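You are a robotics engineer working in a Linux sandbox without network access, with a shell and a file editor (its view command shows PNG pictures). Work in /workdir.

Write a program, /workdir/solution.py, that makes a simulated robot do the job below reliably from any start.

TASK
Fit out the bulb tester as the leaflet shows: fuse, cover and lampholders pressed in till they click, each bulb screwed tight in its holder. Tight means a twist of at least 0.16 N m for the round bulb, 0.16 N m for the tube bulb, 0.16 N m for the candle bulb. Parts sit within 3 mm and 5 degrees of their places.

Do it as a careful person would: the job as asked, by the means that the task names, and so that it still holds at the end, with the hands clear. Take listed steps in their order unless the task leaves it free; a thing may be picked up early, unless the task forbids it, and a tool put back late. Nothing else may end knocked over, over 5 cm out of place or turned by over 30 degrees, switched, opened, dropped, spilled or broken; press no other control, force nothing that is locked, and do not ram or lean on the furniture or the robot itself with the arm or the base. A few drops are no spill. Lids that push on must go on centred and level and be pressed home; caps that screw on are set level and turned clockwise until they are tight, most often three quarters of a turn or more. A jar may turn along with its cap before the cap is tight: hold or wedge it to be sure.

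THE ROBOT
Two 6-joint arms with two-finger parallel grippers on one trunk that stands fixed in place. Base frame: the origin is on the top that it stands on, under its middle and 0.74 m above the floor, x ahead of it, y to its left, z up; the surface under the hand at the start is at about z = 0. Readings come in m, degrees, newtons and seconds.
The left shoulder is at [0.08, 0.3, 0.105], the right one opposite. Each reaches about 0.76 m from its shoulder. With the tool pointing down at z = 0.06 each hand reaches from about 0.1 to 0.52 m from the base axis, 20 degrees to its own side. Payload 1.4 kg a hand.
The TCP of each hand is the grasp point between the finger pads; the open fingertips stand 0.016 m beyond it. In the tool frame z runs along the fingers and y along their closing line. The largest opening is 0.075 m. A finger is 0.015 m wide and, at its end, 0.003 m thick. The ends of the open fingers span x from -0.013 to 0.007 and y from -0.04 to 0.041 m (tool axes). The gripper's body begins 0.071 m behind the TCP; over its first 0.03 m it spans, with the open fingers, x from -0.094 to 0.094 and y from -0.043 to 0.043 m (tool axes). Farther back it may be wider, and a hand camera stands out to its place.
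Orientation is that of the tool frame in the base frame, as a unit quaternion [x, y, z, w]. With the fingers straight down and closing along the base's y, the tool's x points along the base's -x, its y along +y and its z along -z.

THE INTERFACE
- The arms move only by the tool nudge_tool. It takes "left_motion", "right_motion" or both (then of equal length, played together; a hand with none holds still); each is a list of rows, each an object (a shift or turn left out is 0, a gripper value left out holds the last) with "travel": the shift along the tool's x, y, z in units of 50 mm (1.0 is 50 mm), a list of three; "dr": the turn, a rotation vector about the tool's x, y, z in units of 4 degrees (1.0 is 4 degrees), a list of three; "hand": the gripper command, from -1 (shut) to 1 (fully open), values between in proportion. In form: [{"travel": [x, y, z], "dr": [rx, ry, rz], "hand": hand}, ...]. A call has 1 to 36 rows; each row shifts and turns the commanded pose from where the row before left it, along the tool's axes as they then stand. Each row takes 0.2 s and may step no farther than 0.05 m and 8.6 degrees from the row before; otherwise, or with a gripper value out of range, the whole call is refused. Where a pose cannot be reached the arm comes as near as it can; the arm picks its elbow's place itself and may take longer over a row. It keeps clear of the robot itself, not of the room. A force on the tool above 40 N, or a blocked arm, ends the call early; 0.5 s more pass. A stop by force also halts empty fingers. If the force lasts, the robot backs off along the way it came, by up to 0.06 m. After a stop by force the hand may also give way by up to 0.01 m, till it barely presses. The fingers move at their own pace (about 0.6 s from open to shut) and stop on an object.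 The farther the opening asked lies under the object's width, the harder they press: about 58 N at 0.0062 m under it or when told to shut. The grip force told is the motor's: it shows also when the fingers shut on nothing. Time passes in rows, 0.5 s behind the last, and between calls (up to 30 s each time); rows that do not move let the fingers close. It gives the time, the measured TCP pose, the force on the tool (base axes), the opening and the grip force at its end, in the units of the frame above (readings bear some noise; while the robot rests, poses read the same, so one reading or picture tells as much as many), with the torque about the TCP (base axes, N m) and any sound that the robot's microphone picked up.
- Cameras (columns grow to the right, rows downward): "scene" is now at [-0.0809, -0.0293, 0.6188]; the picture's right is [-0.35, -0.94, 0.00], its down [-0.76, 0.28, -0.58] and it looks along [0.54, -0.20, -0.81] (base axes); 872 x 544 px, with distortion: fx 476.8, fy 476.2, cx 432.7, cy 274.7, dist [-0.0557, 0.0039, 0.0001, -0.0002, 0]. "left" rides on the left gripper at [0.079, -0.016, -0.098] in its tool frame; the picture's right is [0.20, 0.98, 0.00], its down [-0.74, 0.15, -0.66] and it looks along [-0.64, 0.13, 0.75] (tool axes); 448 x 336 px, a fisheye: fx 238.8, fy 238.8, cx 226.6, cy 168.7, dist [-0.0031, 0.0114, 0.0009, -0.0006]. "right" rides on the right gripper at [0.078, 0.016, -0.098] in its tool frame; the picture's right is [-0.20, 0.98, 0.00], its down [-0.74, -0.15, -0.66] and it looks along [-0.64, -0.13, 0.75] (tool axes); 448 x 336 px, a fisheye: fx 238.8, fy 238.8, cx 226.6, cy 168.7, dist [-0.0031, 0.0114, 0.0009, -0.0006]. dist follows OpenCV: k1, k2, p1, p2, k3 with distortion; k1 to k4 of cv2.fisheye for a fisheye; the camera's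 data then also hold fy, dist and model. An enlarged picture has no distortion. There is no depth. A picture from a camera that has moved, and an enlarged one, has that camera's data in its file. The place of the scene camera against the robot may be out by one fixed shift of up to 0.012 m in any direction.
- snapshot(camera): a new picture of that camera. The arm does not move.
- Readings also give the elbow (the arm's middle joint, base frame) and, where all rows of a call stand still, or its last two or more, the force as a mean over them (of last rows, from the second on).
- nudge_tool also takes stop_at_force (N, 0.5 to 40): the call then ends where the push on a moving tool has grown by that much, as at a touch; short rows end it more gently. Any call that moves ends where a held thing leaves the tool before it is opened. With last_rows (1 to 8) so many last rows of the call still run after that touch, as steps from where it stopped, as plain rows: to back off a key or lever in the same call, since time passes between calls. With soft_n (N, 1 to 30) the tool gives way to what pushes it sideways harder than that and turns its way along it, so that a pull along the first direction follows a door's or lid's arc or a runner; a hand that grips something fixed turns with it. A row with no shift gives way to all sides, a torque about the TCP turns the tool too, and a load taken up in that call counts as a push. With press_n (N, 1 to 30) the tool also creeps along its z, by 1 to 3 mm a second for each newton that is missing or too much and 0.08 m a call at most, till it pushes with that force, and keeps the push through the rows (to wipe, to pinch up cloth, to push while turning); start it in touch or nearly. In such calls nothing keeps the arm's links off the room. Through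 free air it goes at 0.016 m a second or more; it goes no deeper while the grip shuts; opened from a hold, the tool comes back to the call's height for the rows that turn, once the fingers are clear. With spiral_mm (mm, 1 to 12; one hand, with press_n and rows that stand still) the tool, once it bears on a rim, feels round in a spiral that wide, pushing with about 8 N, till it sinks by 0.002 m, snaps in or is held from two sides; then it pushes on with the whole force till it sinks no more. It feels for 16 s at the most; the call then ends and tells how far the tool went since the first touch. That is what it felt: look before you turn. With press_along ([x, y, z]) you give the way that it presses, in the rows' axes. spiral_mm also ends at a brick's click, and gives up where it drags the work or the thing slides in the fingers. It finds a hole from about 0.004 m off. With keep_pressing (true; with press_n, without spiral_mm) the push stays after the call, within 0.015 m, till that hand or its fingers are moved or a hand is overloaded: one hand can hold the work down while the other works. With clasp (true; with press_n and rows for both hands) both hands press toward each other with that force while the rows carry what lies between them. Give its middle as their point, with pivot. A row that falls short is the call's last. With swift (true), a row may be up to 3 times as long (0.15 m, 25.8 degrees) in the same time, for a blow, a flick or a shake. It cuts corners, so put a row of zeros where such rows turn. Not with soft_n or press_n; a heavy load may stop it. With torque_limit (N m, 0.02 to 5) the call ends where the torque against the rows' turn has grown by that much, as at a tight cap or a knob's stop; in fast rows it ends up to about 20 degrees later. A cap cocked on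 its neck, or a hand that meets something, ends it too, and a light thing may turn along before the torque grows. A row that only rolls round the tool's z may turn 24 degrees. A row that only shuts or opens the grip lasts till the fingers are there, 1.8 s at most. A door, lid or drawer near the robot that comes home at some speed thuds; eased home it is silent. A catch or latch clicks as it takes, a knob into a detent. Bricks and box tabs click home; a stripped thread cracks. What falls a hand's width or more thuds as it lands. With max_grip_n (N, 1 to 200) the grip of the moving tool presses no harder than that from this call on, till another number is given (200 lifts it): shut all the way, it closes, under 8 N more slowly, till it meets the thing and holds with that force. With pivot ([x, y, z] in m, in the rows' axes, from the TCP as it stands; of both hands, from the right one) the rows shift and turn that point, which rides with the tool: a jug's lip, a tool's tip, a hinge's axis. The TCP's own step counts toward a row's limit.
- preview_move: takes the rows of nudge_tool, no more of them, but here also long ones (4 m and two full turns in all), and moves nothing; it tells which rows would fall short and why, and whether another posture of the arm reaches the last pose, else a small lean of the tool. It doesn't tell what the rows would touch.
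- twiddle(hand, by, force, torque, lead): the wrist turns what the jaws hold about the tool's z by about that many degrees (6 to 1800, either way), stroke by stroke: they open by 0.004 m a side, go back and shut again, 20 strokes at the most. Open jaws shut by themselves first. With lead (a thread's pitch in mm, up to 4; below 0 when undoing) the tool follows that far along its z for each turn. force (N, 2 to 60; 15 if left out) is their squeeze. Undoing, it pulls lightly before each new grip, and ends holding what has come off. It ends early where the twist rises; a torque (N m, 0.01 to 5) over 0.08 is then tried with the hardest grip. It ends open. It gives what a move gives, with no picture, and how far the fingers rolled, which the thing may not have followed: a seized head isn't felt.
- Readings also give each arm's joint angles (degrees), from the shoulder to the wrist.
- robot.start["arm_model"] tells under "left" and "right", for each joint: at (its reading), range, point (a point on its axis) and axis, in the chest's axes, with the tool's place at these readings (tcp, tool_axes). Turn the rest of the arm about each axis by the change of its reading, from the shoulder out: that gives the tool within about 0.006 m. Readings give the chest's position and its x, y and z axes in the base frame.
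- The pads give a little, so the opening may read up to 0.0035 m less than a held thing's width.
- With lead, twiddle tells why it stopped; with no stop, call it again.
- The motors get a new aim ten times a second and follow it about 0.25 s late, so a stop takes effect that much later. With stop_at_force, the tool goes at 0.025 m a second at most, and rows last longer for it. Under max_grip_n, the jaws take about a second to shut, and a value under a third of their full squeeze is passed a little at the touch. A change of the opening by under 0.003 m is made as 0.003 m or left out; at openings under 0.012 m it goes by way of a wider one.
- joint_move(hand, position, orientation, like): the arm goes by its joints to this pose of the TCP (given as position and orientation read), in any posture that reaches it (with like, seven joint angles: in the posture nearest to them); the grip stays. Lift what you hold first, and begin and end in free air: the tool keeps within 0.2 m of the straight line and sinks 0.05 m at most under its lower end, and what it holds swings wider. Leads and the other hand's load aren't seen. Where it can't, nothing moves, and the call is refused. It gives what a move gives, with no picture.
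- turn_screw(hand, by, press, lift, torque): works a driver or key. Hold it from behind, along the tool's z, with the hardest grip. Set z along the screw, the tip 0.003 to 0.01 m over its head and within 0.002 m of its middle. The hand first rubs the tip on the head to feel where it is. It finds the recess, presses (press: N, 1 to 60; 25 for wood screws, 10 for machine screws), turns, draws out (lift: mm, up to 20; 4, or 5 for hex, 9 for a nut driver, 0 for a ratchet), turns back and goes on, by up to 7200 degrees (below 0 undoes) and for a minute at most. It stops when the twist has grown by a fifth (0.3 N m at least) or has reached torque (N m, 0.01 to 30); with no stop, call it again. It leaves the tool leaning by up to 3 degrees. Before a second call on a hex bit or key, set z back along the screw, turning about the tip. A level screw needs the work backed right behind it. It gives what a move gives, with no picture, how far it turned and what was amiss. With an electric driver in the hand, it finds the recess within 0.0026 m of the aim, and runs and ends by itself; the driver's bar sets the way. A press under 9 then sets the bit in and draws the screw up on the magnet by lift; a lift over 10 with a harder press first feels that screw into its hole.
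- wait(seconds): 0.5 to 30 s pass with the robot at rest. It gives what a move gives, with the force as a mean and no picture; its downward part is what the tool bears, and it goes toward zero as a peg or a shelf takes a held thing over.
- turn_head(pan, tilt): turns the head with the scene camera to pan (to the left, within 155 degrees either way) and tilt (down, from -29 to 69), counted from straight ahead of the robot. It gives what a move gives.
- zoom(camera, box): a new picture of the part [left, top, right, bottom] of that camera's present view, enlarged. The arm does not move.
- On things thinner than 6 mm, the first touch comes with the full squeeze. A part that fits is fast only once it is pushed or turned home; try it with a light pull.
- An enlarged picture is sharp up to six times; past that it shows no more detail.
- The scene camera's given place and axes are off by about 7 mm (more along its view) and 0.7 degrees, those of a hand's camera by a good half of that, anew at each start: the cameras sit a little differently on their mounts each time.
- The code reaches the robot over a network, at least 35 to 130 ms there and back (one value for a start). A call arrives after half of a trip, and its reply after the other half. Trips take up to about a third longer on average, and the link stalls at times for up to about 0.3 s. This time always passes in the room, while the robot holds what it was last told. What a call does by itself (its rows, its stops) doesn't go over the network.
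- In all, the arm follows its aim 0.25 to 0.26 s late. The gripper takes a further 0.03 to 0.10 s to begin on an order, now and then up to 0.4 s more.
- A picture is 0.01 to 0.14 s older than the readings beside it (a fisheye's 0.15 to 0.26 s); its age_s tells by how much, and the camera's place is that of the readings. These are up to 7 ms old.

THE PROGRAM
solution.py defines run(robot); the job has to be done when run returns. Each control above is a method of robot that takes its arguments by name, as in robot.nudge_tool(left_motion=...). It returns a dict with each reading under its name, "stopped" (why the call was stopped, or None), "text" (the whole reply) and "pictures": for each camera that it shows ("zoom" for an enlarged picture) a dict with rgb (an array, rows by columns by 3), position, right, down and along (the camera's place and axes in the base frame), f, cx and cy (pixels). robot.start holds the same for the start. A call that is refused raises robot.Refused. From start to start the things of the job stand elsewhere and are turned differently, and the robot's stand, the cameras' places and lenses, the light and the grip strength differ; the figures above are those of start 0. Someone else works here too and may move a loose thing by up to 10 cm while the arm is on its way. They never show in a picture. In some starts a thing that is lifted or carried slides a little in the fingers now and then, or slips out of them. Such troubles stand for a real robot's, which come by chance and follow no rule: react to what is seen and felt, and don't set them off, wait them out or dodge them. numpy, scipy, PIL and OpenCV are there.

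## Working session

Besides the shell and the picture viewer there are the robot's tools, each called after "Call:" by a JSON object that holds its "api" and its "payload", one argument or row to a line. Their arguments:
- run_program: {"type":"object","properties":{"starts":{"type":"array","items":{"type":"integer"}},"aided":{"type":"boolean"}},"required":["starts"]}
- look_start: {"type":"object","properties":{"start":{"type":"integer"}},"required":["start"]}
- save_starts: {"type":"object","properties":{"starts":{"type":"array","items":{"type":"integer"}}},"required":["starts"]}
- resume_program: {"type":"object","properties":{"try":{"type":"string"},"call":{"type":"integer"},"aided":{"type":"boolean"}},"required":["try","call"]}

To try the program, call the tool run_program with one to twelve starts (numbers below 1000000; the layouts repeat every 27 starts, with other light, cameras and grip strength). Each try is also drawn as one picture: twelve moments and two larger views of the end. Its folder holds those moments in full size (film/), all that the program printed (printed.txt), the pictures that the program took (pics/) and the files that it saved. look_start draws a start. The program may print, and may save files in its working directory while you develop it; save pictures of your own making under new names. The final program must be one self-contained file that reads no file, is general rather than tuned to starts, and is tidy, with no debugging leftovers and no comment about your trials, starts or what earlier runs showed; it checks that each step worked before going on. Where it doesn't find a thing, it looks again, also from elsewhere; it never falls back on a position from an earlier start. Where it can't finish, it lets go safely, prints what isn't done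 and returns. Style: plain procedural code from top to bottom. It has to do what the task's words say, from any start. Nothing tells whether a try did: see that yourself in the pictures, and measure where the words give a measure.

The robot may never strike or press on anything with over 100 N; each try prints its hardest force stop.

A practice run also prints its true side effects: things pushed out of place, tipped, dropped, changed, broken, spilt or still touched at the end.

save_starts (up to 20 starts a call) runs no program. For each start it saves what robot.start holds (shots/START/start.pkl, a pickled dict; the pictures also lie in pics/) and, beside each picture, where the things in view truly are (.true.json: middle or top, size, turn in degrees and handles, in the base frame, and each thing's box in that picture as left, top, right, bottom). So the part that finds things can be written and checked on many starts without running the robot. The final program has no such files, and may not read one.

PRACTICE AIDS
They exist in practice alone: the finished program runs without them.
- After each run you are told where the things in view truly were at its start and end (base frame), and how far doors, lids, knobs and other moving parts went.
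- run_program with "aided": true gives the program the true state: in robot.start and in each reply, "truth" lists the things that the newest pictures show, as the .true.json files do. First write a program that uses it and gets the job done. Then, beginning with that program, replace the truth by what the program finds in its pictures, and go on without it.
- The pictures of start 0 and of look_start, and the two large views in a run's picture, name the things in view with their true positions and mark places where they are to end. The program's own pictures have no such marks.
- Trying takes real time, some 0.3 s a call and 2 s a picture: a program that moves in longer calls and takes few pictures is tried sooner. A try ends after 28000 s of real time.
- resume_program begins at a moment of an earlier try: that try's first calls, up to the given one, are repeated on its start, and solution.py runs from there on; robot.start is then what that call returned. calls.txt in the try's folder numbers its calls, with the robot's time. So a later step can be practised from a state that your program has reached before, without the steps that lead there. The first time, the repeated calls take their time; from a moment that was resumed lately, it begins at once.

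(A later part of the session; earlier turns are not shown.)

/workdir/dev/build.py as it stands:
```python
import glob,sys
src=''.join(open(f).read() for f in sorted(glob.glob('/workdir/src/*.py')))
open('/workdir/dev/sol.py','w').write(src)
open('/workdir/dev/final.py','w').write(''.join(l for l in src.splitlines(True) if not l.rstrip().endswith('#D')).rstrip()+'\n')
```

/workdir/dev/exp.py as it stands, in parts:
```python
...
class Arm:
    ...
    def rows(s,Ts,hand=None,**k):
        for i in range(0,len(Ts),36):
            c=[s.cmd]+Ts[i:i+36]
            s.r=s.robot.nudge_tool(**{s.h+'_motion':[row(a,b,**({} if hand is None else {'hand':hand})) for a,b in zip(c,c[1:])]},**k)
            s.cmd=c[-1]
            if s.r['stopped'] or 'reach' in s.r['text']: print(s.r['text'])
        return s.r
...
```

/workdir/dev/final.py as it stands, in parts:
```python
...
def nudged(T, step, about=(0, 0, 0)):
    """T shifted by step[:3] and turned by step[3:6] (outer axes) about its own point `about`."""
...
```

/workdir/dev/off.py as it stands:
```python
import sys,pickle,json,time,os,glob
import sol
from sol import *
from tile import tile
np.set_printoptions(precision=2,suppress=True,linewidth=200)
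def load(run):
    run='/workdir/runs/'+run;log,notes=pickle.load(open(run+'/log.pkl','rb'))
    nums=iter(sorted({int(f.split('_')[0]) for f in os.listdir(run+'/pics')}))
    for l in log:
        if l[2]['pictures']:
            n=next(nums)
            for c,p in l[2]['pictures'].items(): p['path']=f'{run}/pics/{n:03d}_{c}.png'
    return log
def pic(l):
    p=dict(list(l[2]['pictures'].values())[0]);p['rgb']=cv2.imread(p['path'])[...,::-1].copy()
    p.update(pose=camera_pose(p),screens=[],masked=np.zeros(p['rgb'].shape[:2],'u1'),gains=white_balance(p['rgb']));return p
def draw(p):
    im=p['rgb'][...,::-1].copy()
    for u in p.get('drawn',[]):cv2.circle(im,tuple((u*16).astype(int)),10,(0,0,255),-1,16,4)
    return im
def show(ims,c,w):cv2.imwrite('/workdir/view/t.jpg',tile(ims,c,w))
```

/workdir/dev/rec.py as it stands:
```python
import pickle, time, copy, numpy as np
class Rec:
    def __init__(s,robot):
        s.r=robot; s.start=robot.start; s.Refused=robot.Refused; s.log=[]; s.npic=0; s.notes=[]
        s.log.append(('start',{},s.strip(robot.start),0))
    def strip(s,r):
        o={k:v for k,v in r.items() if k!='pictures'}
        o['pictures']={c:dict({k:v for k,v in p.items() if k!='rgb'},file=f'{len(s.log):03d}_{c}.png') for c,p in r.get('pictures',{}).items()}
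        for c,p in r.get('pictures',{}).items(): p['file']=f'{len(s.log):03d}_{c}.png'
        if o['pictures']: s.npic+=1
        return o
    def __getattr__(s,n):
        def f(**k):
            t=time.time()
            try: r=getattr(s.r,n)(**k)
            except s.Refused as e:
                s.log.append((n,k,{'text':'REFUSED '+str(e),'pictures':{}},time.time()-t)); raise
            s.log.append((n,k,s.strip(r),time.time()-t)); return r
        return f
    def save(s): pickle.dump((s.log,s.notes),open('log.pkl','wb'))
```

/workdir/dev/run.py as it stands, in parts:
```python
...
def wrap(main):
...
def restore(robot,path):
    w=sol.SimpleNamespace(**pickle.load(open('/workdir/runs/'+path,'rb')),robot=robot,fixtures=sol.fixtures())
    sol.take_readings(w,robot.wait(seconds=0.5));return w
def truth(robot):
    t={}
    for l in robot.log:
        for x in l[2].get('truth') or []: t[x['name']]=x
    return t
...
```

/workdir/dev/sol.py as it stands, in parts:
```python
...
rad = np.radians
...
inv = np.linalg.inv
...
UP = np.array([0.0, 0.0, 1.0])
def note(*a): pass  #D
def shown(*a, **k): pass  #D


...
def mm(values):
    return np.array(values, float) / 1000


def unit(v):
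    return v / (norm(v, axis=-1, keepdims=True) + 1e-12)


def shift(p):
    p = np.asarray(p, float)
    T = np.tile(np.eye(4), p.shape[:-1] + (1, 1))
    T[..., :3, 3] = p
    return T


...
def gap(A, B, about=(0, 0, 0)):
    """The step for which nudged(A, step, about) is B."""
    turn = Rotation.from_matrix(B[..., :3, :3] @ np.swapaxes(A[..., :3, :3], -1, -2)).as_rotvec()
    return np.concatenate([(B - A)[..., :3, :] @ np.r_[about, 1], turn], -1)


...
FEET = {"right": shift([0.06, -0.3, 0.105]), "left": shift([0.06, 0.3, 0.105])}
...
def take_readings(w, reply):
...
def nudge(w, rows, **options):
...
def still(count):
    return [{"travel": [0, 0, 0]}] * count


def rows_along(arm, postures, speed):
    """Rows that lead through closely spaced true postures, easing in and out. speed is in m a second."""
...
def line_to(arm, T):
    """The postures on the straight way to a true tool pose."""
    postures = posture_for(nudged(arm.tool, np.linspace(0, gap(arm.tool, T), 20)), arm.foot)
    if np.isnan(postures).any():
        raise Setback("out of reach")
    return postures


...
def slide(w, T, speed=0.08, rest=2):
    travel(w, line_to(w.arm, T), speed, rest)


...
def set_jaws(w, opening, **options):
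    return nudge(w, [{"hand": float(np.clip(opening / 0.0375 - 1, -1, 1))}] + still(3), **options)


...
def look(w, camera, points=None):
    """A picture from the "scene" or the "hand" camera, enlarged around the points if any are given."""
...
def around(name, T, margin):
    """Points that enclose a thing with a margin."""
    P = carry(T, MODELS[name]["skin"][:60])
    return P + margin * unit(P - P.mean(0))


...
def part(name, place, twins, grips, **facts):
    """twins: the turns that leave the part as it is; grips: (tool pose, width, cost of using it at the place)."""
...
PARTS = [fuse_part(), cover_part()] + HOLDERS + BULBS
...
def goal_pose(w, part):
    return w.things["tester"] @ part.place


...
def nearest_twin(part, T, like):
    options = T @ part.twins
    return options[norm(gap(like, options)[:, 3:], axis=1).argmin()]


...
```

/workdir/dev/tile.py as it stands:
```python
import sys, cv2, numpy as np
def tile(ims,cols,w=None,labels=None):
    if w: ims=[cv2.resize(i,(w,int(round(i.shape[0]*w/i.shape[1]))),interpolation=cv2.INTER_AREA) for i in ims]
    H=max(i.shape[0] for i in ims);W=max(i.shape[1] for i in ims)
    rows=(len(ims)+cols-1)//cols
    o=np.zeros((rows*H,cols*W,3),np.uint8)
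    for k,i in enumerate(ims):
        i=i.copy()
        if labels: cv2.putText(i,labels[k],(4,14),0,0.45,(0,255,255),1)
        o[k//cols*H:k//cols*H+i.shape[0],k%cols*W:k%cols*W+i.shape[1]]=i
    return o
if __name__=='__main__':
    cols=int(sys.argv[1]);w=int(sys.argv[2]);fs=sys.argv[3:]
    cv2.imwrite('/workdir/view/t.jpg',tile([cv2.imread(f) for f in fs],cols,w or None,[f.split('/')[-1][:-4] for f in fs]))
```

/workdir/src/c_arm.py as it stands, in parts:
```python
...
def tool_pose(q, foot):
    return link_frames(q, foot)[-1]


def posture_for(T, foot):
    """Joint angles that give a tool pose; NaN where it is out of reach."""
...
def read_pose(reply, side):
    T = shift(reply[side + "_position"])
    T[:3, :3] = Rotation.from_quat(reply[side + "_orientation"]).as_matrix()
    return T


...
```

```bash
cd /workdir && for s in 2 8; do sed -n '/SAVED a/,$p' runs/013_start$s/notes.txt | sed 's/travel \[.*\] miss/miss/' | cut -c1-220; done; python dev/tile.py 4 400 $(ls runs/013_start2/fit/* | tail -8)
```

```text
[77 134s r160] SAVED a
[77 134s r160] plan cartridge fuse stop 1 cost 1.93 1.54 0.394 tilts [0.55 0.  ] [ 1. -1.]
[77 134s r160] path [50. 50. 50. 50. 50. 49. 42. 50. 50. 50. 50. 43. 11.] 11.4
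[78 140s r163] miss [-2.73 -1.19 -1.7 ] [-0.6   0.97 -0.44]
[80 141s r166] inspect hand cartridge fuse 0.884 0.977 210
[80 141s r166] hand sees cartridge fuse [-0.52 -0.8  -0.26] [ 0.04  0.22 -0.25]
[81 145s r168] miss [ 1.11 -0.22  0.89] [-0.01 -0.35  0.15]
[82 147s r170] miss [ 1.3  -0.12  0.86] [ 0.07 -0.49  0.15]
[83 149s r171] miss [-0.08  0.26  0.93] [-0.07 -0.1   0.15]
[84 152s r172] miss [-0.78 -0.23 -2.91] [-0.01  0.11  0.03]
[85 154s r173] miss [-0.06  0.05 -0.42] [-0.01  0.11  0.15]
[86 156s r175]   nudge {'max_grip_n': 40} F [-0.3  0.6  1.5] M [ 0.01  0.02 -0.03] open 9 39.6 []
[87 157s r177] miss [0.92 0.33 3.81] [ 0.01 -0.24 -0.1 ]
[88 157s r178] held 0.991 114 [ 0.53 -0.36 -0.88] [-0.19  0.19  0.35]
[88 157s r179] path [22. 33. 36. 42. 50. 50. 50. 50. 50. 50. 50. 40. 19.] 19.2
[89 162s r183] miss [ 1.17  1.2  -2.84] [-0.09 -0.28  0.22]
[90 164s r185] miss [-1.72  0.14 -1.  ] [ 0.11  0.37 -0.05]
[91 166s r187] miss [0.18 0.44 1.81] [0.07 0.02 0.06]
[92 168s r188] miss [-0.42 -0.15  0.85] [ 0.01  0.17 -0.05]
[93 168s r189] trim 0.893 184 [ 0.25 -1.35 -0.73] [-0.13 -0.1  -0.19]
[94 168s r191] held 0.965 191 [ 0.41  0.16 -0.71] [-0.45  0.52  0.16]
[95 172s r193] miss [-0.33 -0.25 -0.61] [-0.17  0.17 -0.06]
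[96 174s r195] miss [-0.05 -0.06 -0.97] [ 0.1  -0.08  0.05]
[97 176s r196] miss [-0.05 -0.16 -0.87] [ 0.1  -0.08  0.05]
[98 178s r199] miss [0.87 0.25 1.8 ] [ 0.05 -0.18  0.05]
[98 178s r199]   AT [-0.46 -0.82 16.2 ] [-0.16  0.09 -0.05] [0.395, -0.198, 0.067]
[99 180s r200] miss [ 0.21  0.19 -2.06] [-0.11  0.02  0.05]
[100 182s r202] miss [-0.77  0.21 -0.74] [-0.06  0.12  0.04]
[101 184s r204] miss [0.13 0.12 0.04] [-0.11  0.02  0.05]
[102 184s r205] trim 0.957 177 [ 0.32 -0.65 -0.5 ] [-0.1   0.17 -0.04]
[103 184s r206] held 0.888 174 [ 0.3   0.23 -0.57] [ 0.37  0.   -0.11]
[104 187s r208] miss [0.73 0.09 2.04] [ 0.31 -0.57 -0.16]
[105 189s r210] miss [0.37 0.1  2.53] [ 0.14 -0.12 -0.17]
[106 191s r212] miss [-0.14 -0.49  1.55] [ 0.15 -0.12 -0.17]
[107 193s r214] miss [-0.11 -0.25 -1.55] [-0.02  0.33  0.07]
[107 193s r214]   AT [-0.06  0.29 11.56] [ 0.25 -0.23 -0.07] [0.396, -0.197, 0.062]
[107 193s r214] SAVED b
[77 130s r152] SAVED a
[77 130s r152] plan cartridge fuse stop 1 cost 2.98 1.42 1.56 tilts [ 0.38 15.  ] [ 1. -1.]
[77 130s r152] path [50. 50. 50. 50. 50. 50. 50. 50. 50. 50. 50. 41. 41.] 40
[78 138s r157] miss [-0.17 -3.04 -4.17] [-0.25  0.38 -0.64]
[80 139s r160] inspect hand cartridge fuse 0.889 0.963 206
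[80 139s r160] hand sees cartridge fuse [-0.6  -0.47 -0.35] [-0.23  0.04 -0.45]
[81 143s r162] miss [-0.41  0.06 -0.7 ] [-0.01 -0.13 -0.  ]
[82 145s r163] miss [-1.36 -0.12  0.44] [-0.01 -0.14 -0.16]
[83 147s r165] miss [-1.15  0.1   0.27] [0.12 0.57 0.1 ]
[84 149s r166] miss [-0.85  0.13  0.22] [-0.14  0.33  0.25]
[85 151s r168]   nudge {'max_grip_n': 40} F [-0.3  1.5 -0.1] M [ 0.04 -0.04  0.  ] open 8.8 36.7 []
[86 153s r169] miss [ 1.65 -0.19  5.45] [-0.16 -0.84  0.15]
[87 153s r170] held 1 109 [ 0.2  -0.31 -0.85] [-3.17  0.76  0.62]
[87 153s r170] path [20. 44. 50. 50. 50. 50. 50. 50. 50. 50. 50. 50. 18.] 18.4
[88 156s r174] miss [ 1.49  3.14 -4.46] [0.83 0.46 0.03]
[89 158s r176] miss [-0.86 -0.81 -1.22] [0.02 0.26 0.05]
[90 160s r177] miss [-0.36 -0.59  0.32] [-0.06  0.05  0.03]
[91 160s r178] trim 0.915 172 [ 0.1  -0.83  0.62] [-0.01 -0.11 -0.06]
[92 160s r179] held 0.935 187 [-0.18  0.06  0.45] [ 0.95 -0.83 -0.32]
[93 163s r181] miss [-0.39 -1.77  1.22] [ 0.25 -0.23 -0.13]
[94 165s r183] miss [0.91 0.33 3.84] [-0.39 -0.61  0.03]
[95 167s r184] miss [ 0.43 -0.11  0.24] [-0.19 -0.08 -0.01]
[96 169s r186] miss [ 0.43 -0.11  0.24] [-0.19 -0.08 -0.01]
[96 169s r186]   AT [-0.42 -0.21 17.75] [0.08 0.19 0.01] [0.466, -0.197, 0.069]
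[97 171s r188] miss [-1.74  0.5  -4.04] [ 0.18  0.52 -0.08]
[98 173s r189] miss [ 0.34  0.71 -0.17] [0.11 0.05 0.03]
[99 173s r190] trim 0.905 162 [-0.03  0.63 -0.33] [ 0.04  0.1  -0.01]
[100 173s r191] held 0.955 193 [-0.03  0.02 -0.2 ] [0.06 0.29 0.  ]
[100 173s r191]   AT [-0.18 -0.37 10.02] [-0.14  0.27  0.03] [0.466, -0.198, 0.061]
[100 173s r191] SAVED b
```

View /workdir/view/t.jpg

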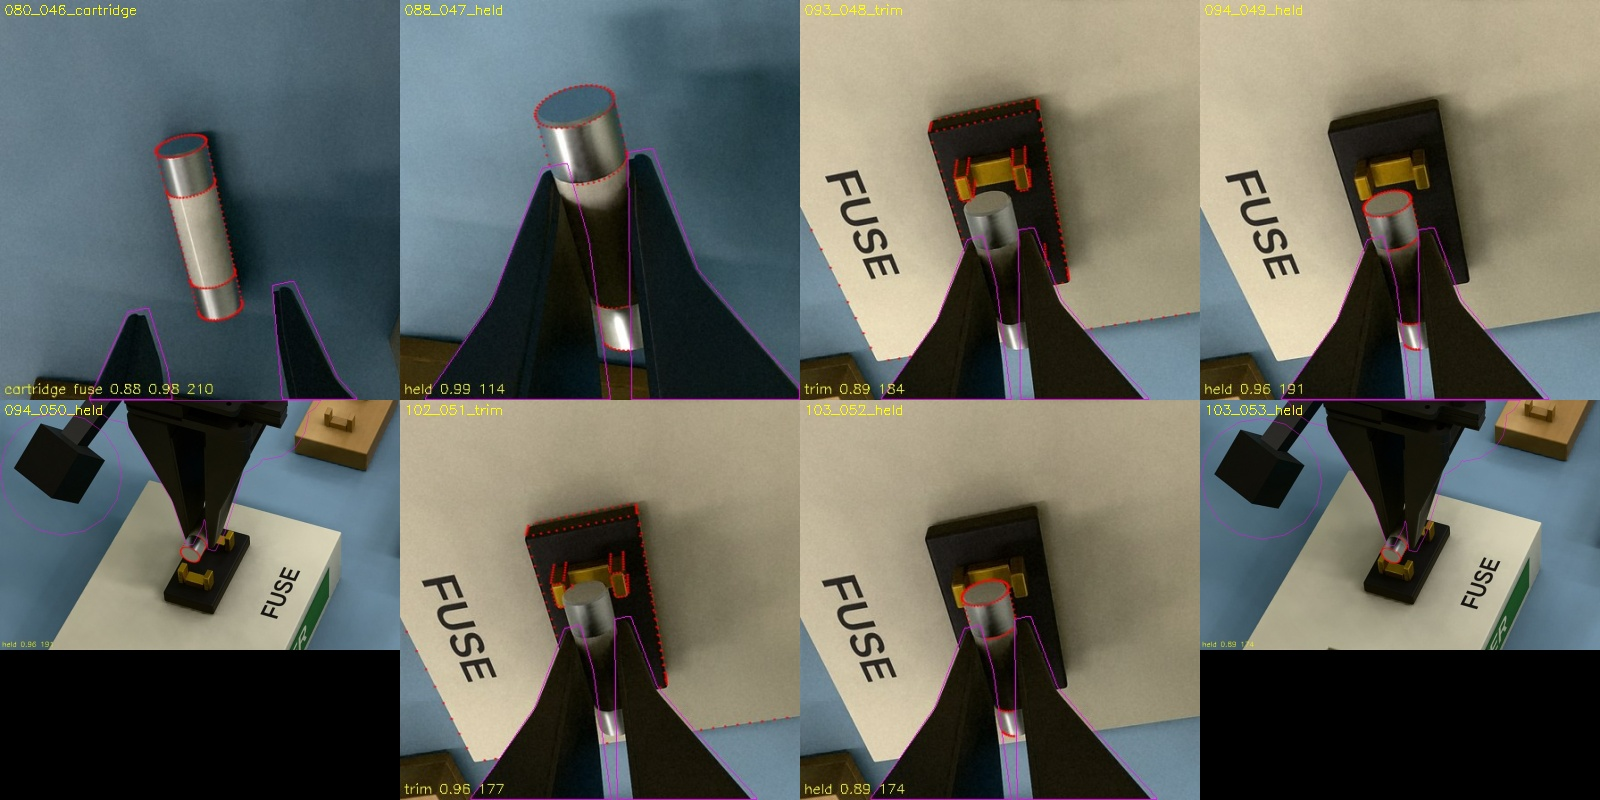

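```bash
cd /workdir/dev && export OMP_NUM_THREADS=1 && cat > t10.py <<'E'
from off import *
for run in sys.argv[1:]:
    L=load(run);C=read_pose(L[0][2],'right');F=FEET['right'];q0=posture_for(C,F);c0=q0;print(run)
    for i,l in enumerate(L):
        if l[0]=='nudge_tool' and 'right_motion' in l[1]:
            for r in l[1]['right_motion']:
                C=C@nudged(np.eye(4),np.r_[np.array(r.get('travel',[0,0,0]))*.05,np.array(r.get('dr',[0,0,0]))*rad(4)])
            q=posture_for(read_pose(l[2],'right'),F);c=posture_for(C,F)
            if i>76:print(i,'dcmd',' '.join('%6.2f'%x for x in np.degrees(c-c0).clip(-9,9)),' dq',' '.join('%6.2f'%x for x in np.degrees(q-q0).clip(-9,9)),' cmd-q',' '.join('%6.2f'%x for x in np.degrees(c-q)))
            q0=q;c0=c
E
python t10.py 013_start2 013_start8
```

```text
013_start2
78 dcmd  -9.00   9.00  -9.00   9.00   9.00  -9.00  dq  -9.00   9.00  -9.00   9.00   9.00  -9.00  cmd-q   0.01   0.47   0.12   0.27   0.34   0.50
79 dcmd   0.00   0.00   0.00   0.00   0.00   0.00  dq  -0.05   0.07  -0.03   0.06  -0.03  -0.05  cmd-q   0.06   0.40   0.15   0.20   0.37   0.55
81 dcmd  -0.14   1.73   3.24  -3.88   0.62   0.56  dq  -0.10   1.90   3.30  -3.77   0.63   0.74  cmd-q   0.03   0.23   0.08   0.09   0.36   0.37
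82 dcmd  -0.01  -0.15  -0.09  -0.11   0.00  -0.17  dq   0.03   0.08  -0.09   0.14   0.09   0.03  cmd-q  -0.01  -0.01   0.08  -0.17   0.27   0.18
83 dcmd  -0.04  -0.24  -0.00  -0.26  -0.09  -0.19  dq  -0.14  -0.06   0.03  -0.36  -0.15  -0.15  cmd-q   0.09  -0.19   0.05  -0.07   0.34   0.13
84 dcmd   0.08   1.46   2.83  -4.40   0.07  -0.07  dq   0.13   1.24   2.36  -3.82   0.05   0.02  cmd-q   0.03   0.03   0.53  -0.65   0.35   0.04
85 dcmd  -0.04   0.22   0.47  -0.58   0.01  -0.07  dq  -0.07   0.08   0.52  -0.60  -0.00   0.04  cmd-q   0.06   0.16   0.47  -0.63   0.37  -0.07
86 dcmd   0.00   0.00   0.00   0.00   0.00   0.00  dq   0.10  -0.12   0.30  -0.49   0.19  -0.02  cmd-q  -0.03   0.29   0.18  -0.15   0.18  -0.05
87 dcmd  -0.05  -1.81  -3.88   6.12  -0.17  -0.08  dq  -0.11  -1.48  -3.32   5.47  -0.15  -0.24  cmd-q   0.03  -0.04  -0.39   0.51   0.16   0.11
89 dcmd   9.00   8.09  -9.00   9.00   0.19   9.00  dq   9.00   7.77  -9.00   9.00   0.07   9.00  cmd-q   0.25   0.28  -0.13  -0.30   0.28   0.11
90 dcmd   0.23   0.35   1.73  -2.34   0.14   0.01  dq   0.25   0.35   1.44  -2.40   0.32  -0.02  cmd-q   0.23   0.27   0.16  -0.24   0.10   0.14
91 dcmd  -0.01  -0.02   0.31   0.06  -0.18   0.04  dq  -0.04  -0.04   0.74  -0.36  -0.11   0.07  cmd-q   0.26   0.29  -0.27   0.18   0.03   0.12
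92 dcmd   0.03   0.02  -0.43   0.42  -0.07  -0.03  dq   0.07  -0.01  -0.22   0.07  -0.02  -0.04  cmd-q   0.22   0.32  -0.48   0.53  -0.02   0.13
95 dcmd   0.39   0.24  -0.57   0.65   0.48   0.08  dq   0.36   0.12  -0.55   0.55   0.35  -0.00  cmd-q   0.25   0.44  -0.50   0.63   0.11   0.21
96 dcmd   0.03   0.11  -0.01   0.10   0.13   0.09  dq   0.07   0.18  -0.33   0.45   0.21   0.17  cmd-q   0.21   0.36  -0.18   0.28   0.03   0.13
97 dcmd  -0.04  -0.07   0.32  -0.35  -0.08  -0.09  dq   0.02   0.01   0.01  -0.02   0.00   0.02  cmd-q   0.15   0.28   0.14  -0.05  -0.05   0.02
98 dcmd  -0.06  -0.08   0.31  -0.33  -0.08  -0.10  dq  -0.06  -0.05   0.71  -0.56  -0.07  -0.06  cmd-q   0.16   0.26  -0.26   0.18  -0.06  -0.02
99 dcmd   0.02   0.22   1.10  -1.51  -0.01  -0.03  dq  -0.06   0.07   0.85  -1.15  -0.12  -0.06  cmd-q   0.24   0.42  -0.02  -0.18   0.04   0.01
100 dcmd   0.08   0.16   0.23  -0.36   0.11   0.03  dq  -0.00   0.17   0.05  -0.31   0.07  -0.00  cmd-q   0.32   0.41   0.16  -0.23   0.08   0.05
101 dcmd   0.08  -0.01   0.18  -0.05   0.04   0.03  dq   0.01  -0.08   0.30  -0.13  -0.07   0.02  cmd-q   0.38   0.48   0.05  -0.15   0.19   0.06
104 dcmd  -0.02  -0.45   0.60  -0.62  -0.17   0.00  dq   0.09   0.06   0.40  -0.30   0.02  -0.06  cmd-q   0.27  -0.03   0.25  -0.47  -0.00   0.12
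105 dcmd  -0.11  -0.51   0.21  -0.32  -0.19   0.06  dq  -0.05  -0.35   0.56  -0.69  -0.07  -0.05  cmd-q   0.21  -0.19  -0.10  -0.10  -0.12   0.23
106 dcmd  -0.07  -0.17  -0.35   0.37  -0.12   0.11  dq   0.08   0.10  -0.37   0.27   0.00   0.08  cmd-q   0.07  -0.46  -0.09   0.01  -0.24   0.27
107 dcmd  -0.14  -0.26   0.01   0.10  -0.12   0.03  dq  -0.09  -0.60   0.08   0.04  -0.07   0.16  cmd-q   0.02  -0.12  -0.15   0.07  -0.29   0.14
013_start8
78 dcmd  -9.00  -9.00   9.00  -9.00  -9.00   9.00  dq  -9.00  -9.00   9.00  -9.00  -9.00   9.00  cmd-q  -0.36   0.29   0.30  -0.29   0.40  -0.00
79 dcmd   0.00   0.00   0.00   0.00   0.00   0.00  dq  -0.07   0.06   0.02   0.00   0.21   0.09  cmd-q  -0.29   0.23   0.28  -0.29   0.19  -0.09
81 dcmd  -0.34   1.67   3.63  -5.05   0.33   0.59  dq  -0.33   1.79   3.31  -4.72   0.33   0.60  cmd-q  -0.31   0.10   0.60  -0.62   0.18  -0.10
82 dcmd  -0.01   1.58   3.05  -4.78  -0.00  -0.01  dq   0.07   1.98   2.63  -4.62   0.00  -0.08  cmd-q  -0.39  -0.29   1.02  -0.78   0.18  -0.03
83 dcmd  -0.07  -0.45   0.46  -0.15  -0.01   0.09  dq  -0.04  -0.71   0.81  -0.82   0.04   0.21  cmd-q  -0.42  -0.03   0.67  -0.11   0.13  -0.15
84 dcmd  -0.03   0.27  -0.34   0.66  -0.05  -0.12  dq  -0.15   0.17  -0.17   0.28  -0.23   0.01  cmd-q  -0.30   0.07   0.50   0.28   0.32  -0.28
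85 dcmd   0.00   0.00   0.00   0.00   0.00   0.00  dq  -0.17   0.03  -0.02   0.36  -0.02  -0.17  cmd-q  -0.13   0.04   0.52  -0.08   0.34  -0.11
86 dcmd   0.32  -2.00  -3.64   5.60   0.20   0.07  dq   0.25  -1.19  -3.23   5.23   0.16   0.15  cmd-q  -0.06  -0.77   0.11   0.28   0.37  -0.19
88 dcmd   9.00   9.00  -9.00   7.13  -6.87  -3.14  dq   9.00   9.00  -9.00   7.64  -6.08  -3.42  cmd-q   0.18   0.16   0.15  -0.23  -0.42   0.09
89 dcmd   0.08   0.98   1.26  -1.90  -0.86   0.20  dq   0.18   0.90   1.10  -1.94  -0.78   0.34  cmd-q   0.08   0.23   0.31  -0.18  -0.50  -0.05
90 dcmd  -0.11   0.07   0.17   0.04  -0.07  -0.15  dq  -0.06   0.11   0.19  -0.09  -0.12  -0.06  cmd-q   0.03   0.19   0.29  -0.05  -0.46  -0.14
93 dcmd  -0.45  -0.17   0.52  -0.35  -1.29  -0.19  dq  -0.14   0.27   0.06  -0.08  -1.05  -0.04  cmd-q  -0.29  -0.24   0.75  -0.31  -0.70  -0.29
94 dcmd  -0.32  -0.43   0.46  -0.26  -0.25  -0.15  dq  -0.52  -0.03   0.78  -0.41  -0.72  -0.24  cmd-q  -0.09  -0.65   0.43  -0.17  -0.23  -0.20
95 dcmd   0.20  -0.42  -0.31   0.13   0.47   0.09  dq   0.15  -0.45  -0.16   0.08   0.27   0.06  cmd-q  -0.04  -0.62   0.29  -0.11  -0.03  -0.17
96 dcmd   0.05   0.03  -0.15   0.05   0.20   0.03  dq   0.00   0.00   0.00   0.00   0.00   0.00  cmd-q   0.02  -0.59   0.14  -0.06   0.18  -0.14
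97 dcmd   0.05   0.21   1.40  -1.67   0.20   0.03  dq   0.05   0.04   0.71  -1.31   0.42  -0.09  cmd-q   0.02  -0.42   0.83  -0.43  -0.04  -0.03
98 dcmd   0.01   0.17   0.68  -0.37  -0.22   0.12  dq  -0.04   0.01   0.87  -0.43  -0.11   0.08  cmd-q   0.07  -0.26   0.64  -0.36  -0.15   0.01
```

```bash
cd /workdir && cat >> dev/run.py <<'E'
def where(w,part,tag=''):
    g=sol.goal_pose(w,part);T=w.arm.tool@sol.inv(w.grip);d=sol.gap(g,sol.nearest_twin(part,T,g));R=w.things['tester'][:3,:3]
    sol.note('  AT',tag,d[:3]@R*1000,np.degrees(d[3:]@R),'F',np.array(w.reply['right_force']),[t['centre'] for t in w.reply.get('truth') or [] if t['name']==part.name])
def true(w,part):
    p=sol.look(w,'scene',sol.around(part.name,sol.goal_pose(w,part),.02));sol.shown(p,'true');t=truth(w.robot)[part.name];sol.note('  TRUE',t['centre'],t['tilt'],t['yaw'])
E
cat > solution.py <<'E'
import sys; sys.path.insert(0,'/workdir/dev')
from run import *
from sol import *
import sol
def main(robot):
    w=restore(robot,'013_start8/state_b.pkl');part=PARTS[0]
    T0=w.arm.tool.copy()
    for k,d in enumerate([[0,0,20],[0,0,-20],[0,0,20],[15,0,0],[-15,0,0],[0,0,-20]]):
        T=shift(mm(d))@w.arm.tool
        slide(w,T,rest=0)
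        for j in range(7):
            if k==2 and j<3: take_readings(w,robot.wait(seconds=1))
            else: nudge(w,still(1 if j<4 else 10))
            sol.note('    ',gap(w.arm.tool,T)[:3]*1000,np.degrees(posture_for(T,w.arm.foot)-w.arm.q))
run=wrap(main)
E
```

```text
(no output)
```

Call:
{"api": "resume_program", "payload": {
  "try": "013_start8",
  "call": 100,
  "aided": true
}}

```text
start 8: the program ran to its end; ended at 250 s after 49 calls; force stops 0; side effects: tester fuse is still touched; picture: runs/014_start8/film.png
truly, at the start (base frame, m): white lampholder middle [0.339, -0.226, 0.022], turned -58.0 degrees; round bulb middle [0.225, -0.36, 0.019], turned 173.0 degrees; black lampholder middle [0.161, -0.044, 0.022], turned 178.0 degrees; tube bulb middle [0.475, -0.523, 0.014], turned -76.0 degrees; brown lampholder middle [0.233, 0.141, 0.015], turned 65.0 degrees; candle bulb middle [0.17, -0.21, 0.017], turned 154.0 degrees; cartridge fuse middle [0.348, -0.307, 0.005], turned -63.0 degrees; fuse cover middle [0.197, -0.109, 0.014], turned 59.0 degrees; bulb block middle [0.509, -0.396, 0.012], turned -45.0 degrees; fuse cradle middle [0.566, -0.325, 0.012], turned -45.0 degrees; leaflet middle [0.608, -0.019, 0.133], turned -50.0 degrees
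truly, at the end (base frame, m): white lampholder middle [0.339, -0.226, 0.022], turned -58.0 degrees; round bulb middle [0.225, -0.36, 0.019], turned 173.0 degrees; black lampholder middle [0.161, -0.044, 0.022], turned 178.0 degrees; tube bulb middle [0.475, -0.523, 0.014], turned -76.0 degrees; brown lampholder middle [0.233, 0.141, 0.015], turned 65.0 degrees; candle bulb middle [0.17, -0.21, 0.017], turned 154.0 degrees; cartridge fuse middle [0.466, -0.199, 0.059], turned -45.0 degrees; fuse cover middle [0.197, -0.109, 0.014], turned 59.0 degrees; fuse cradle middle [0.566, -0.325, 0.012], turned -45.0 degrees; bulb block middle [0.509, -0.396, 0.012], turned -45.0 degrees; leaflet middle [0.608, -0.019, 0.133], turned -50.0 degrees
```

```bash
cd /workdir && cat > dev/n.sh <<'E'
#!/bin/bash
# n.sh [run] : compact notes
r=${1:-$(ls /workdir/runs | tail -1)}
sed 's/travel \[.*\] miss/miss/; s/  */ /g' /workdir/runs/$r/notes.txt | cut -c1-${2:-420}
E
chmod +x dev/n.sh; dev/n.sh
```

```text
[2 177s r4] miss [0.81 0.45 5.7 ] [ 0.06 -0.5 -0.08]
[3 177s r4] [0.81 0.44 5.82] [ 0. -0.44 -0.6 0.46 -0.1 0.09]
[4 178s r5] [0.81 0.44 5.82] [ 0. -0.44 -0.6 0.46 -0.1 0.09]
[5 179s r6] [0.81 0.44 5.82] [ 0. -0.44 -0.6 0.46 -0.1 0.09]
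[6 180s r6] [0.81 0.44 5.82] [ 0. -0.44 -0.6 0.46 -0.1 0.09]
[7 182s r8] [0.81 0.44 5.82] [ 0. -0.44 -0.6 0.46 -0.1 0.09]
[8 185s r10] [0.81 0.44 5.82] [ 0. -0.44 -0.6 0.46 -0.1 0.09]
[9 187s r12] [0.81 0.44 5.82] [ 0. -0.44 -0.6 0.46 -0.1 0.09]
[10 189s r14] miss [-1. -1.47 -6.73] [-0.11 0.66 -0.07]
[11 190s r14] [-1.1 -0.65 -6.83] [-0.05 0.54 0.68 -0.56 0.04 0. ]
[12 190s r15] [-1.1 -0.65 -6.83] [-0.05 0.54 0.68 -0.56 0.04 0. ]
[13 191s r16] [-1.1 -0.65 -6.83] [-0.05 0.54 0.68 -0.56 0.04 0. ]
[14 192s r16] [-1.1 -0.65 -6.83] [-0.05 0.54 0.68 -0.56 0.04 0. ]
[15 194s r18] [-1.1 -0.65 -6.83] [-0.05 0.54 0.68 -0.56 0.04 0. ]
[16 197s r20] [-1.1 -0.65 -6.83] [-0.05 0.54 0.68 -0.56 0.04 0. ]
[17 200s r23] [-1.1 -0.65 -6.83] [-0.05 0.54 0.68 -0.56 0.04 0. ]
[18 201s r24] miss [1.1 0.76 5.71] [ 0.01 -0.62 0.06]
[19 203s r25] [1.1 0.76 5.81] [ 0.11 -0.37 -0.73 0.48 0.07 0.04]
[20 204s r26] [1.1 0.76 5.81] [ 0.11 -0.37 -0.73 0.48 0.07 0.04]
[21 206s r28] [1.1 0.76 5.81] [ 0.11 -0.37 -0.73 0.48 0.07 0.04]
[22 206s r28] [1.1 0.76 5.81] [ 0.11 -0.37 -0.73 0.48 0.07 0.04]
[23 209s r30] [1.1 0.76 5.81] [ 0.11 -0.37 -0.73 0.48 0.07 0.04]
[24 212s r33] [1.1 0.76 5.81] [ 0.11 -0.37 -0.73 0.48 0.07 0.04]
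[25 214s r35] [1.1 0.76 5.71] [ 0.11 -0.37 -0.71 0.46 0.07 0.04]
[26 215s r36] miss [ 0.01 -2.45 -4.82] [ 0. 0.61 -0.17]
[27 216s r37] [-0.39 -1.22 -5.44] [-0.19 0.65 0.18 -0.1 -0.14 -0.27]
[28 217s r37] [-0.39 -1.22 -5.44] [-0.19 0.65 0.18 -0.1 -0.14 -0.27]
[29 218s r38] [-0.39 -1.22 -5.44] [-0.19 0.65 0.18 -0.1 -0.14 -0.27]
[30 218s r39] [-0.39 -1.22 -5.44] [-0.19 0.65 0.18 -0.1 -0.14 -0.27]
[31 221s r41] [-0.39 -1.22 -5.44] [-0.19 0.65 0.18 -0.1 -0.14 -0.27]
[32 224s r43] [-0.39 -1.22 -5.44] [-0.19 0.65 0.18 -0.1 -0.14 -0.27]
[33 226s r45] [-0.39 -1.22 -5.44] [-0.19 0.65 0.18 -0.1 -0.14 -0.27]
[34 227s r46] miss [-1.12 1.02 3.27] [-0.01 -0.69 -0.21]
[35 228s r47] [-1.12 1.02 3.47] [ 0.18 -1.04 0.84 -0.53 0.15 0.38]
[36 229s r47] [-1.12 1.02 3.47] [ 0.18 -1.04 0.84 -0.53 0.15 0.38]
[37 230s r48] [-1.12 1.02 3.47] [ 0.18 -1.04 0.84 -0.53 0.15 0.38]
[38 230s r48] [-1.12 1.02 3.47] [ 0.18 -1.04 0.84 -0.53 0.15 0.38]
[39 233s r50] [-1.12 1.02 3.47] [ 0.18 -1.04 0.84 -0.53 0.15 0.38]
[40 236s r53] [-1.12 1.02 3.47] [ 0.18 -1.04 0.84 -0.53 0.15 0.38]
[41 238s r55] [-1.12 1.02 3.47] [ 0.18 -1.04 0.84 -0.53 0.15 0.38]
[42 239s r56] miss [ 1.3 -0.25 -0.99] [0.01 0.36 0.03]
[43 240s r56] [ 1.4 -0.25 -0.99] [-0.07 0.71 -0.88 0.54 -0.07 -0.1 ]
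[44 241s r57] [ 1.4 -0.25 -0.99] [-0.07 0.71 -0.88 0.54 -0.07 -0.1 ]
[45 242s r58] [ 1.4 -0.25 -0.99] [-0.07 0.71 -0.88 0.54 -0.07 -0.1 ]
[46 242s r58] [ 1.4 -0.25 -0.99] [-0.07 0.71 -0.88 0.54 -0.07 -0.1 ]
[47 245s r60] [ 1.4 -0.25 -0.99] [-0.07 0.71 -0.88 0.54 -0.07 -0.1 ]
[48 248s r62] [ 1.4 -0.25 -0.99] [-0.07 0.71 -0.88 0.54 -0.07 -0.1 ]
[49 250s r64] [ 1.4 -0.25 -0.99] [-0.07 0.71 -0.88 0.54 -0.07 -0.1 ]
```

```bash
cd /workdir && cat >> src/g_handling.py <<'E'


def press(w, force, rows, **options):
    """Pushes straight down with that force for so many rows."""
    down = np.sum([row["travel"] for row in rows_along(w.arm, line_to(w.arm, shift(-0.005 * UP) @ w.arm.tool), 1)], 0)
    return nudge(w, still(rows), press_n=force, press_along=unit(down).tolist(), **options)
E
python dev/build.py; cat > solution.py <<'E'
import sys; sys.path.insert(0,'/workdir/dev')
from run import *
from sol import *
import sol
def main(robot):
    w=restore(robot,'013_start8/state_b.pkl');part=PARTS[0]
    for f in (2,5,10,15,20,30):
        press(w,f,6);where(w,part);true(w,part)
    sol.note(list(w.reply))
    set_jaws(w,.022);where(w,part);true(w,part)
    slide(w,shift(.04*UP)@w.arm.tool);true(w,part)
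    sol.shown(look(w,'hand',around(part.name,goal_pose(w,part),.02)),'end')
run=wrap(main)
E
```

```text
(no output)
```

Call:
{"api": "resume_program", "payload": {
  "try": "013_start8",
  "call": 100,
  "aided": true
}}

```text
start 8: the program ran to its end; ended at 190 s after 16 calls; force stops 0; side effects: none; picture: runs/015_start8/film.png
truly, at the start (base frame, m): white lampholder middle [0.339, -0.226, 0.022], turned -58.0 degrees; round bulb middle [0.225, -0.36, 0.019], turned 173.0 degrees; black lampholder middle [0.161, -0.044, 0.022], turned 178.0 degrees; tube bulb middle [0.475, -0.523, 0.014], turned -76.0 degrees; brown lampholder middle [0.233, 0.141, 0.015], turned 65.0 degrees; candle bulb middle [0.17, -0.21, 0.017], turned 154.0 degrees; cartridge fuse middle [0.348, -0.307, 0.005], turned -63.0 degrees; fuse cover middle [0.197, -0.109, 0.014], turned 59.0 degrees; bulb block middle [0.509, -0.396, 0.012], turned -45.0 degrees; fuse cradle middle [0.566, -0.325, 0.012], turned -45.0 degrees; leaflet middle [0.608, -0.019, 0.133], turned -50.0 degrees
truly, at the end (base frame, m): white lampholder middle [0.339, -0.226, 0.022], turned -58.0 degrees; round bulb middle [0.225, -0.36, 0.019], turned 173.0 degrees; black lampholder middle [0.161, -0.044, 0.022], turned 178.0 degrees; tube bulb middle [0.475, -0.523, 0.014], turned -76.0 degrees; brown lampholder middle [0.233, 0.141, 0.015], turned 65.0 degrees; candle bulb middle [0.17, -0.21, 0.017], turned 154.0 degrees; cartridge fuse middle [0.467, -0.198, 0.052], turned -45.0 degrees; fuse cover middle [0.197, -0.109, 0.014], turned 59.0 degrees; fuse cradle middle [0.566, -0.325, 0.012], turned -45.0 degrees; bulb block middle [0.509, -0.396, 0.012], turned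 -45.0 degrees; leaflet middle [0.608, -0.019, 0.133], turned -50.0 degrees
Traceback (most recent call last):
  File "/workdir/dev/run.py", line 21, in run
    try: main(R)
         ~~~~^^^
  File "solution.py", line 11, in main
    slide(w,shift(.04*UP)@w.arm.tool);true(w,part)
    ~~~~~^^^^^^^^^^^^^^^^^^^^^^^^^^^^
  File "/workdir/dev/sol.py", line 752, in slide
    travel(w, line_to(w.arm, T), speed, rest)
    ~~~~~~^^^^^^^^^^^^^^^^^^^^^^^^^^^^^^^^^^^
  File "/workdir/dev/sol.py", line 748, in travel
    raise Setback("the arm did not arrive: %s" % reply["stopped"])
sol.Setback: the arm did not arrive: None
```

```bash
cd /workdir && dev/n.sh; python dev/tile.py 3 500 $(ls runs/015*/fit/* | sed -n '1p;8,9p')
```

```text
[2 177s r4] nudge {'press_n': 2, 'press_along': [-0.013463839563401166, -0.19212424765754027, 0.9812782472195251]} F [ 1.4 -1. 3.3] M [ 0.08 0.05 -0.01] open 8.8 35.9 []
[2 177s r4] AT [-0.18 0.35 1.14] [0.3 0.08 0.16] F [ 1.4 -1. 3.3] [[0.467, -0.198, 0.052]]
[3 177s r4] TRUE [0.467, -0.198, 0.052] 12 -45
[4 179s r6] nudge {'press_n': 5, 'press_along': [-0.00976675217635857, -0.19950398846594938, 0.9798483398557599]} F [ 1.7 -0.4 5.6] M [ 0.05 0.08 -0.02] open 8.8 36.1 []
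[4 179s r6] AT [-0.33 0.64 0.93] [0.3 0.09 0.16] F [ 1.7 -0.4 5.6] [[0.467, -0.198, 0.052]]
[5 179s r7] TRUE [0.467, -0.198, 0.052] 12 -45
[6 181s r8] nudge {'press_n': 10, 'press_along': [-0.009759815333069074, -0.19949151174195529, 0.9798509492405254]} F [ 0.5 -2. 9.7] M [-0.07 -0.01 -0.05] open 8.8 36.3 []
[6 181s r8] AT [-0.46 0.68 0.44] [0.71 0.02 0.12] F [ 0.5 -2. 9.7] [[0.467, -0.198, 0.052]]
[7 181s r9] TRUE [0.467, -0.198, 0.052] 12 -45
[8 182s r11] nudge {'press_n': 15, 'press_along': [-0.008205447657769607, -0.20654487048285303, 0.9784027223418491]} F [-0.4 -3.4 14. ] M [-0.06 -0.09 -0.04] open 8.8 35.9 []
[8 182s r11] AT [-0.38 0.69 0.06] [ 1.53 -0.1 0.07] F [-0.4 -3.4 14. ] [[0.467, -0.198, 0.052]]
[9 182s r12] TRUE [0.467, -0.198, 0.052] 13 -45
[10 184s r13] nudge {'press_n': 20, 'press_along': [-0.005038496581395929, -0.22045033331213565, 0.9753851875411841]} F [-1.4 -3.4 17.5] M [-0.12 -0.08 0.01] open 8.8 37.1 []
[10 184s r13] AT [-0.45 0.69 -0.65] [ 2.3 -0.13 0.03] F [-1.4 -3.4 17.5] [[0.467, -0.198, 0.052]]
[11 184s r14] TRUE [0.467, -0.198, 0.052] 12 -45
[12 186s r16] nudge {'press_n': 30, 'press_along': [-0.0037536492967304024, -0.23363056461141163, 0.972318193482099]} F [-5.5 -5.8 24.9] M [-0.17 -0.12 -0.09] open 9 37.3 ['heard: snap']
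[12 186s r16] AT [-0.27 0.78 -1.48] [ 3.99 -0. 0.14] F [-5.5 -5.8 24.9] [[0.467, -0.198, 0.052]]
[13 186s r17] TRUE [0.467, -0.198, 0.052] 12 -45
[13 186s r17] ['stopped', 'text', 'time_s', 'left_position', 'left_orientation', 'left_force', 'left_mean force', 'left_wrist_torque', 'left_gripper_width', 'left_finger_force', 'left_joint angles', 'left_elbow', 'right_position', 'right_orientation', 'right_force', 'right_mean force', 'right_wrist_torque', 'right_gripper_width', 'right_finger_force', 'right_joint angles', 'right_elbow', "right joints allow a turn ab
[14 188s r18] AT [-0.42 6.2 0.66] [ 5.19 -0.75 0.49] F [-5.8 -4.1 24.2] [[0.467, -0.198, 0.052]]
[15 188s r19] TRUE [0.467, -0.198, 0.052] 12 -45
[16 190s r20] miss [ 0.71 -0.94 40.86] [ 1.47 -1.92 0.13]
[16 190s r20] Traceback (most recent call last):
 File "/workdir/dev/run.py", line 21, in run
 try: main(R)
 ~~~~^^^
 File "solution.py", line 11, in main
 slide(w,shift(.04*UP)@w.arm.tool);true(w,part)
 ~~~~~^^^^^^^^^^^^^^^^^^^^^^^^^^^^
 File "/workdir/dev/sol.py", line 752, in slide
 travel(w, line_to(w.arm, T), speed, rest)
 ~~~~~~^^^^^^^^^^^^^^^^^^^^^^^^^^^^^^^^^^^
 File "/workdir/dev/sol.py", line 748, in travel
 raise Setback("the arm did not arrive: %s" % reply["stopped"])
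sol.Setback: the arm did not arrive: None
```

View /workdir/view/t.jpg

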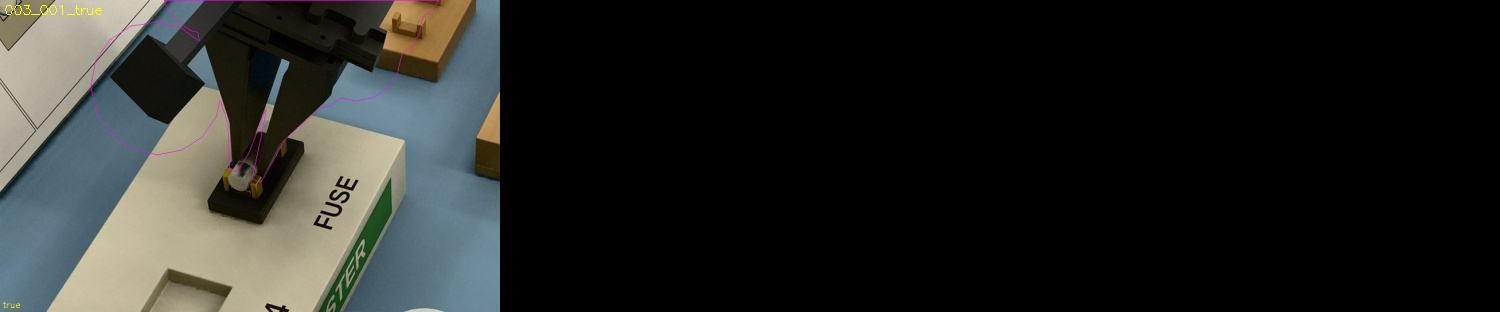

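```bash
cd /workdir/dev && export OMP_NUM_THREADS=1 && cat > t11.py <<'E'
from off import *
F=FEET['right']
def jac(q):
    T=tool_pose(q,F);return gap(T,tool_pose(q+1e-6*np.eye(6),F)).T/1e-6
L=load('015_start8');print([k for k in L[12][2] if not k.startswith(('left_','right_'))],L[12][2]['heard'],L[-1][2]['right_force'],L[-1][2]['right_wrist_torque'])
D=[]
for run in ['013_start2','013_start8']:
    L=load(run);C=read_pose(L[0][2],'right')
    for i,l in enumerate(L):
        if l[0]=='nudge_tool' and 'right_motion' in l[1]:
            for r in l[1]['right_motion']:
                C=C@nudged(np.eye(4),np.r_[np.array(r.get('travel',[0,0,0]))*.05,np.array(r.get('dr',[0,0,0]))*rad(4)])
            q=posture_for(read_pose(l[2],'right'),F);c=posture_for(C,F)
            D.append((c-q,-jac(q).T@np.r_[l[2].get('right_mean force',l[2]['right_force']),l[2]['right_wrist_torque']]))
D=np.array(D)
for j in range(6):print(j,np.polyfit(D[:,0,j],D[:,1,j],1),np.corrcoef(D[:,0,j],D[:,1,j])[0,1],np.degrees(D[:,0,j].mean()),np.degrees(D[:,0,j].std()))
E
python t11.py
```

```text
['stopped', 'text', 'time_s', "right joints allow a turn about the tool's z of", 'chest position', 'chest axes', 'head pan, tilt', 'heard', 'truth', 'pictures'] snap [-4.4, -0.1, 5.6] [-0.1, -0.06, 0.03]
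0 [14.94 -0.01] 0.37236520765211994 0.024487822446558994 0.2032224678920876
1 [2.13 0.03] 0.06621941292763363 -0.03542245349276028 0.348144248801492
2 [28.48 -0.04] 0.44800965626786954 0.12544543648567483 0.32798262049838445
3 [-7.14 -0.01] -0.1889280488526363 -0.037683216433574494 0.3351858361053492
4 [1.36 0.01] 0.10168406666140227 0.009662069517423896 0.2587722927240505
5 [ 0.86 -0.  ] 0.09823552958739619 0.030797229539368188 0.25243957392154437
```

```bash
cd /workdir && cat > solution.py <<'E'
import sys; sys.path.insert(0,'/workdir/dev')
from run import *
from sol import *
import sol
def main(robot):
    w=restore(robot,'013_start8/state_b.pkl');part=PARTS[0]
    F=FEET['right']
    def jac(q):
        T=tool_pose(q,F);return gap(T,tool_pose(q+1e-6*np.eye(6),F)).T/1e-6
    slide(w,shift(-.014*UP)@w.arm.tool);where(w,part)
    q0=posture_for(w.arm.read,F);c=q0.copy();K=np.array([80,80,80,20,10,10.]);D=[]
    for W in [[0,0,-5,0,0,0],[0,0,-10,0,0,0],[0,0,-14,0,0,0],[0,0,-18,0,0,0],[0,0,-22,0,0,0],[0,0,-10,0,0,0],[5,0,-10,0,0,0],[-5,0,-10,0,0,0],[0,5,-10,0,0,0],[0,-5,-10,0,0,0],[0,0,-5,0,0,.3],[0,0,-5,0,0,-.3],[0,0,0,0,0,0],[0,0,5,0,0,0],[0,0,0,0,0,0]]:
        n=q0+jac(q0).T@W/K;P=tool_pose(np.linspace(c,n,7),F);c=n
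        nudge(w,[{"travel": (s[:3] / 0.05).tolist(), "dr": (s[3:] / rad(4)).tolist()} for s in gap(np.eye(4), inv(P[:-1]) @ P[1:])]+still(5))
        q=posture_for(w.arm.read,F);D.append((c-q,-jac(q).T@np.r_[w.reply['right_mean force'],w.reply['right_wrist_torque']]))
        where(w,part,str(W)+str(w.reply.get('heard'))+str(w.reply['right_wrist_torque']))
        if w.reply['stopped']:break
    D=np.array(D)
    for j in range(6):sol.note(j,np.polyfit(D[:,0,j],D[:,1,j],1),np.corrcoef(D[:,0,j],D[:,1,j])[0,1])
run=wrap(main)
E
```

```text
(no output)
```

Call:
{"api": "resume_program", "payload": {
  "try": "013_start8",
  "call": 100,
  "aided": true
}}

```text
start 8: the program ran to its end; ended at 218 s after 17 calls; force stops 0; side effects: tester fuse is still touched; picture: runs/016_start8/film.png
truly, at the start (base frame, m): white lampholder middle [0.339, -0.226, 0.022], turned -58.0 degrees; round bulb middle [0.225, -0.36, 0.019], turned 173.0 degrees; black lampholder middle [0.161, -0.044, 0.022], turned 178.0 degrees; tube bulb middle [0.475, -0.523, 0.014], turned -76.0 degrees; brown lampholder middle [0.233, 0.141, 0.015], turned 65.0 degrees; candle bulb middle [0.17, -0.21, 0.017], turned 154.0 degrees; cartridge fuse middle [0.348, -0.307, 0.005], turned -63.0 degrees; fuse cover middle [0.197, -0.109, 0.014], turned 59.0 degrees; bulb block middle [0.509, -0.396, 0.012], turned -45.0 degrees; fuse cradle middle [0.566, -0.325, 0.012], turned -45.0 degrees; leaflet middle [0.608, -0.019, 0.133], turned -50.0 degrees
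truly, at the end (base frame, m): white lampholder middle [0.339, -0.226, 0.022], turned -58.0 degrees; round bulb middle [0.225, -0.36, 0.019], turned 173.0 degrees; black lampholder middle [0.161, -0.044, 0.022], turned 178.0 degrees; tube bulb middle [0.475, -0.523, 0.014], turned -76.0 degrees; brown lampholder middle [0.233, 0.141, 0.015], turned 65.0 degrees; candle bulb middle [0.17, -0.21, 0.017], turned 154.0 degrees; cartridge fuse middle [0.467, -0.198, 0.052], turned -45.0 degrees; fuse cover middle [0.197, -0.109, 0.014], turned 59.0 degrees; fuse cradle middle [0.566, -0.325, 0.012], turned -45.0 degrees; bulb block middle [0.509, -0.396, 0.012], turned -45.0 degrees; leaflet middle [0.608, -0.019, 0.133], turned -50.0 degrees
```

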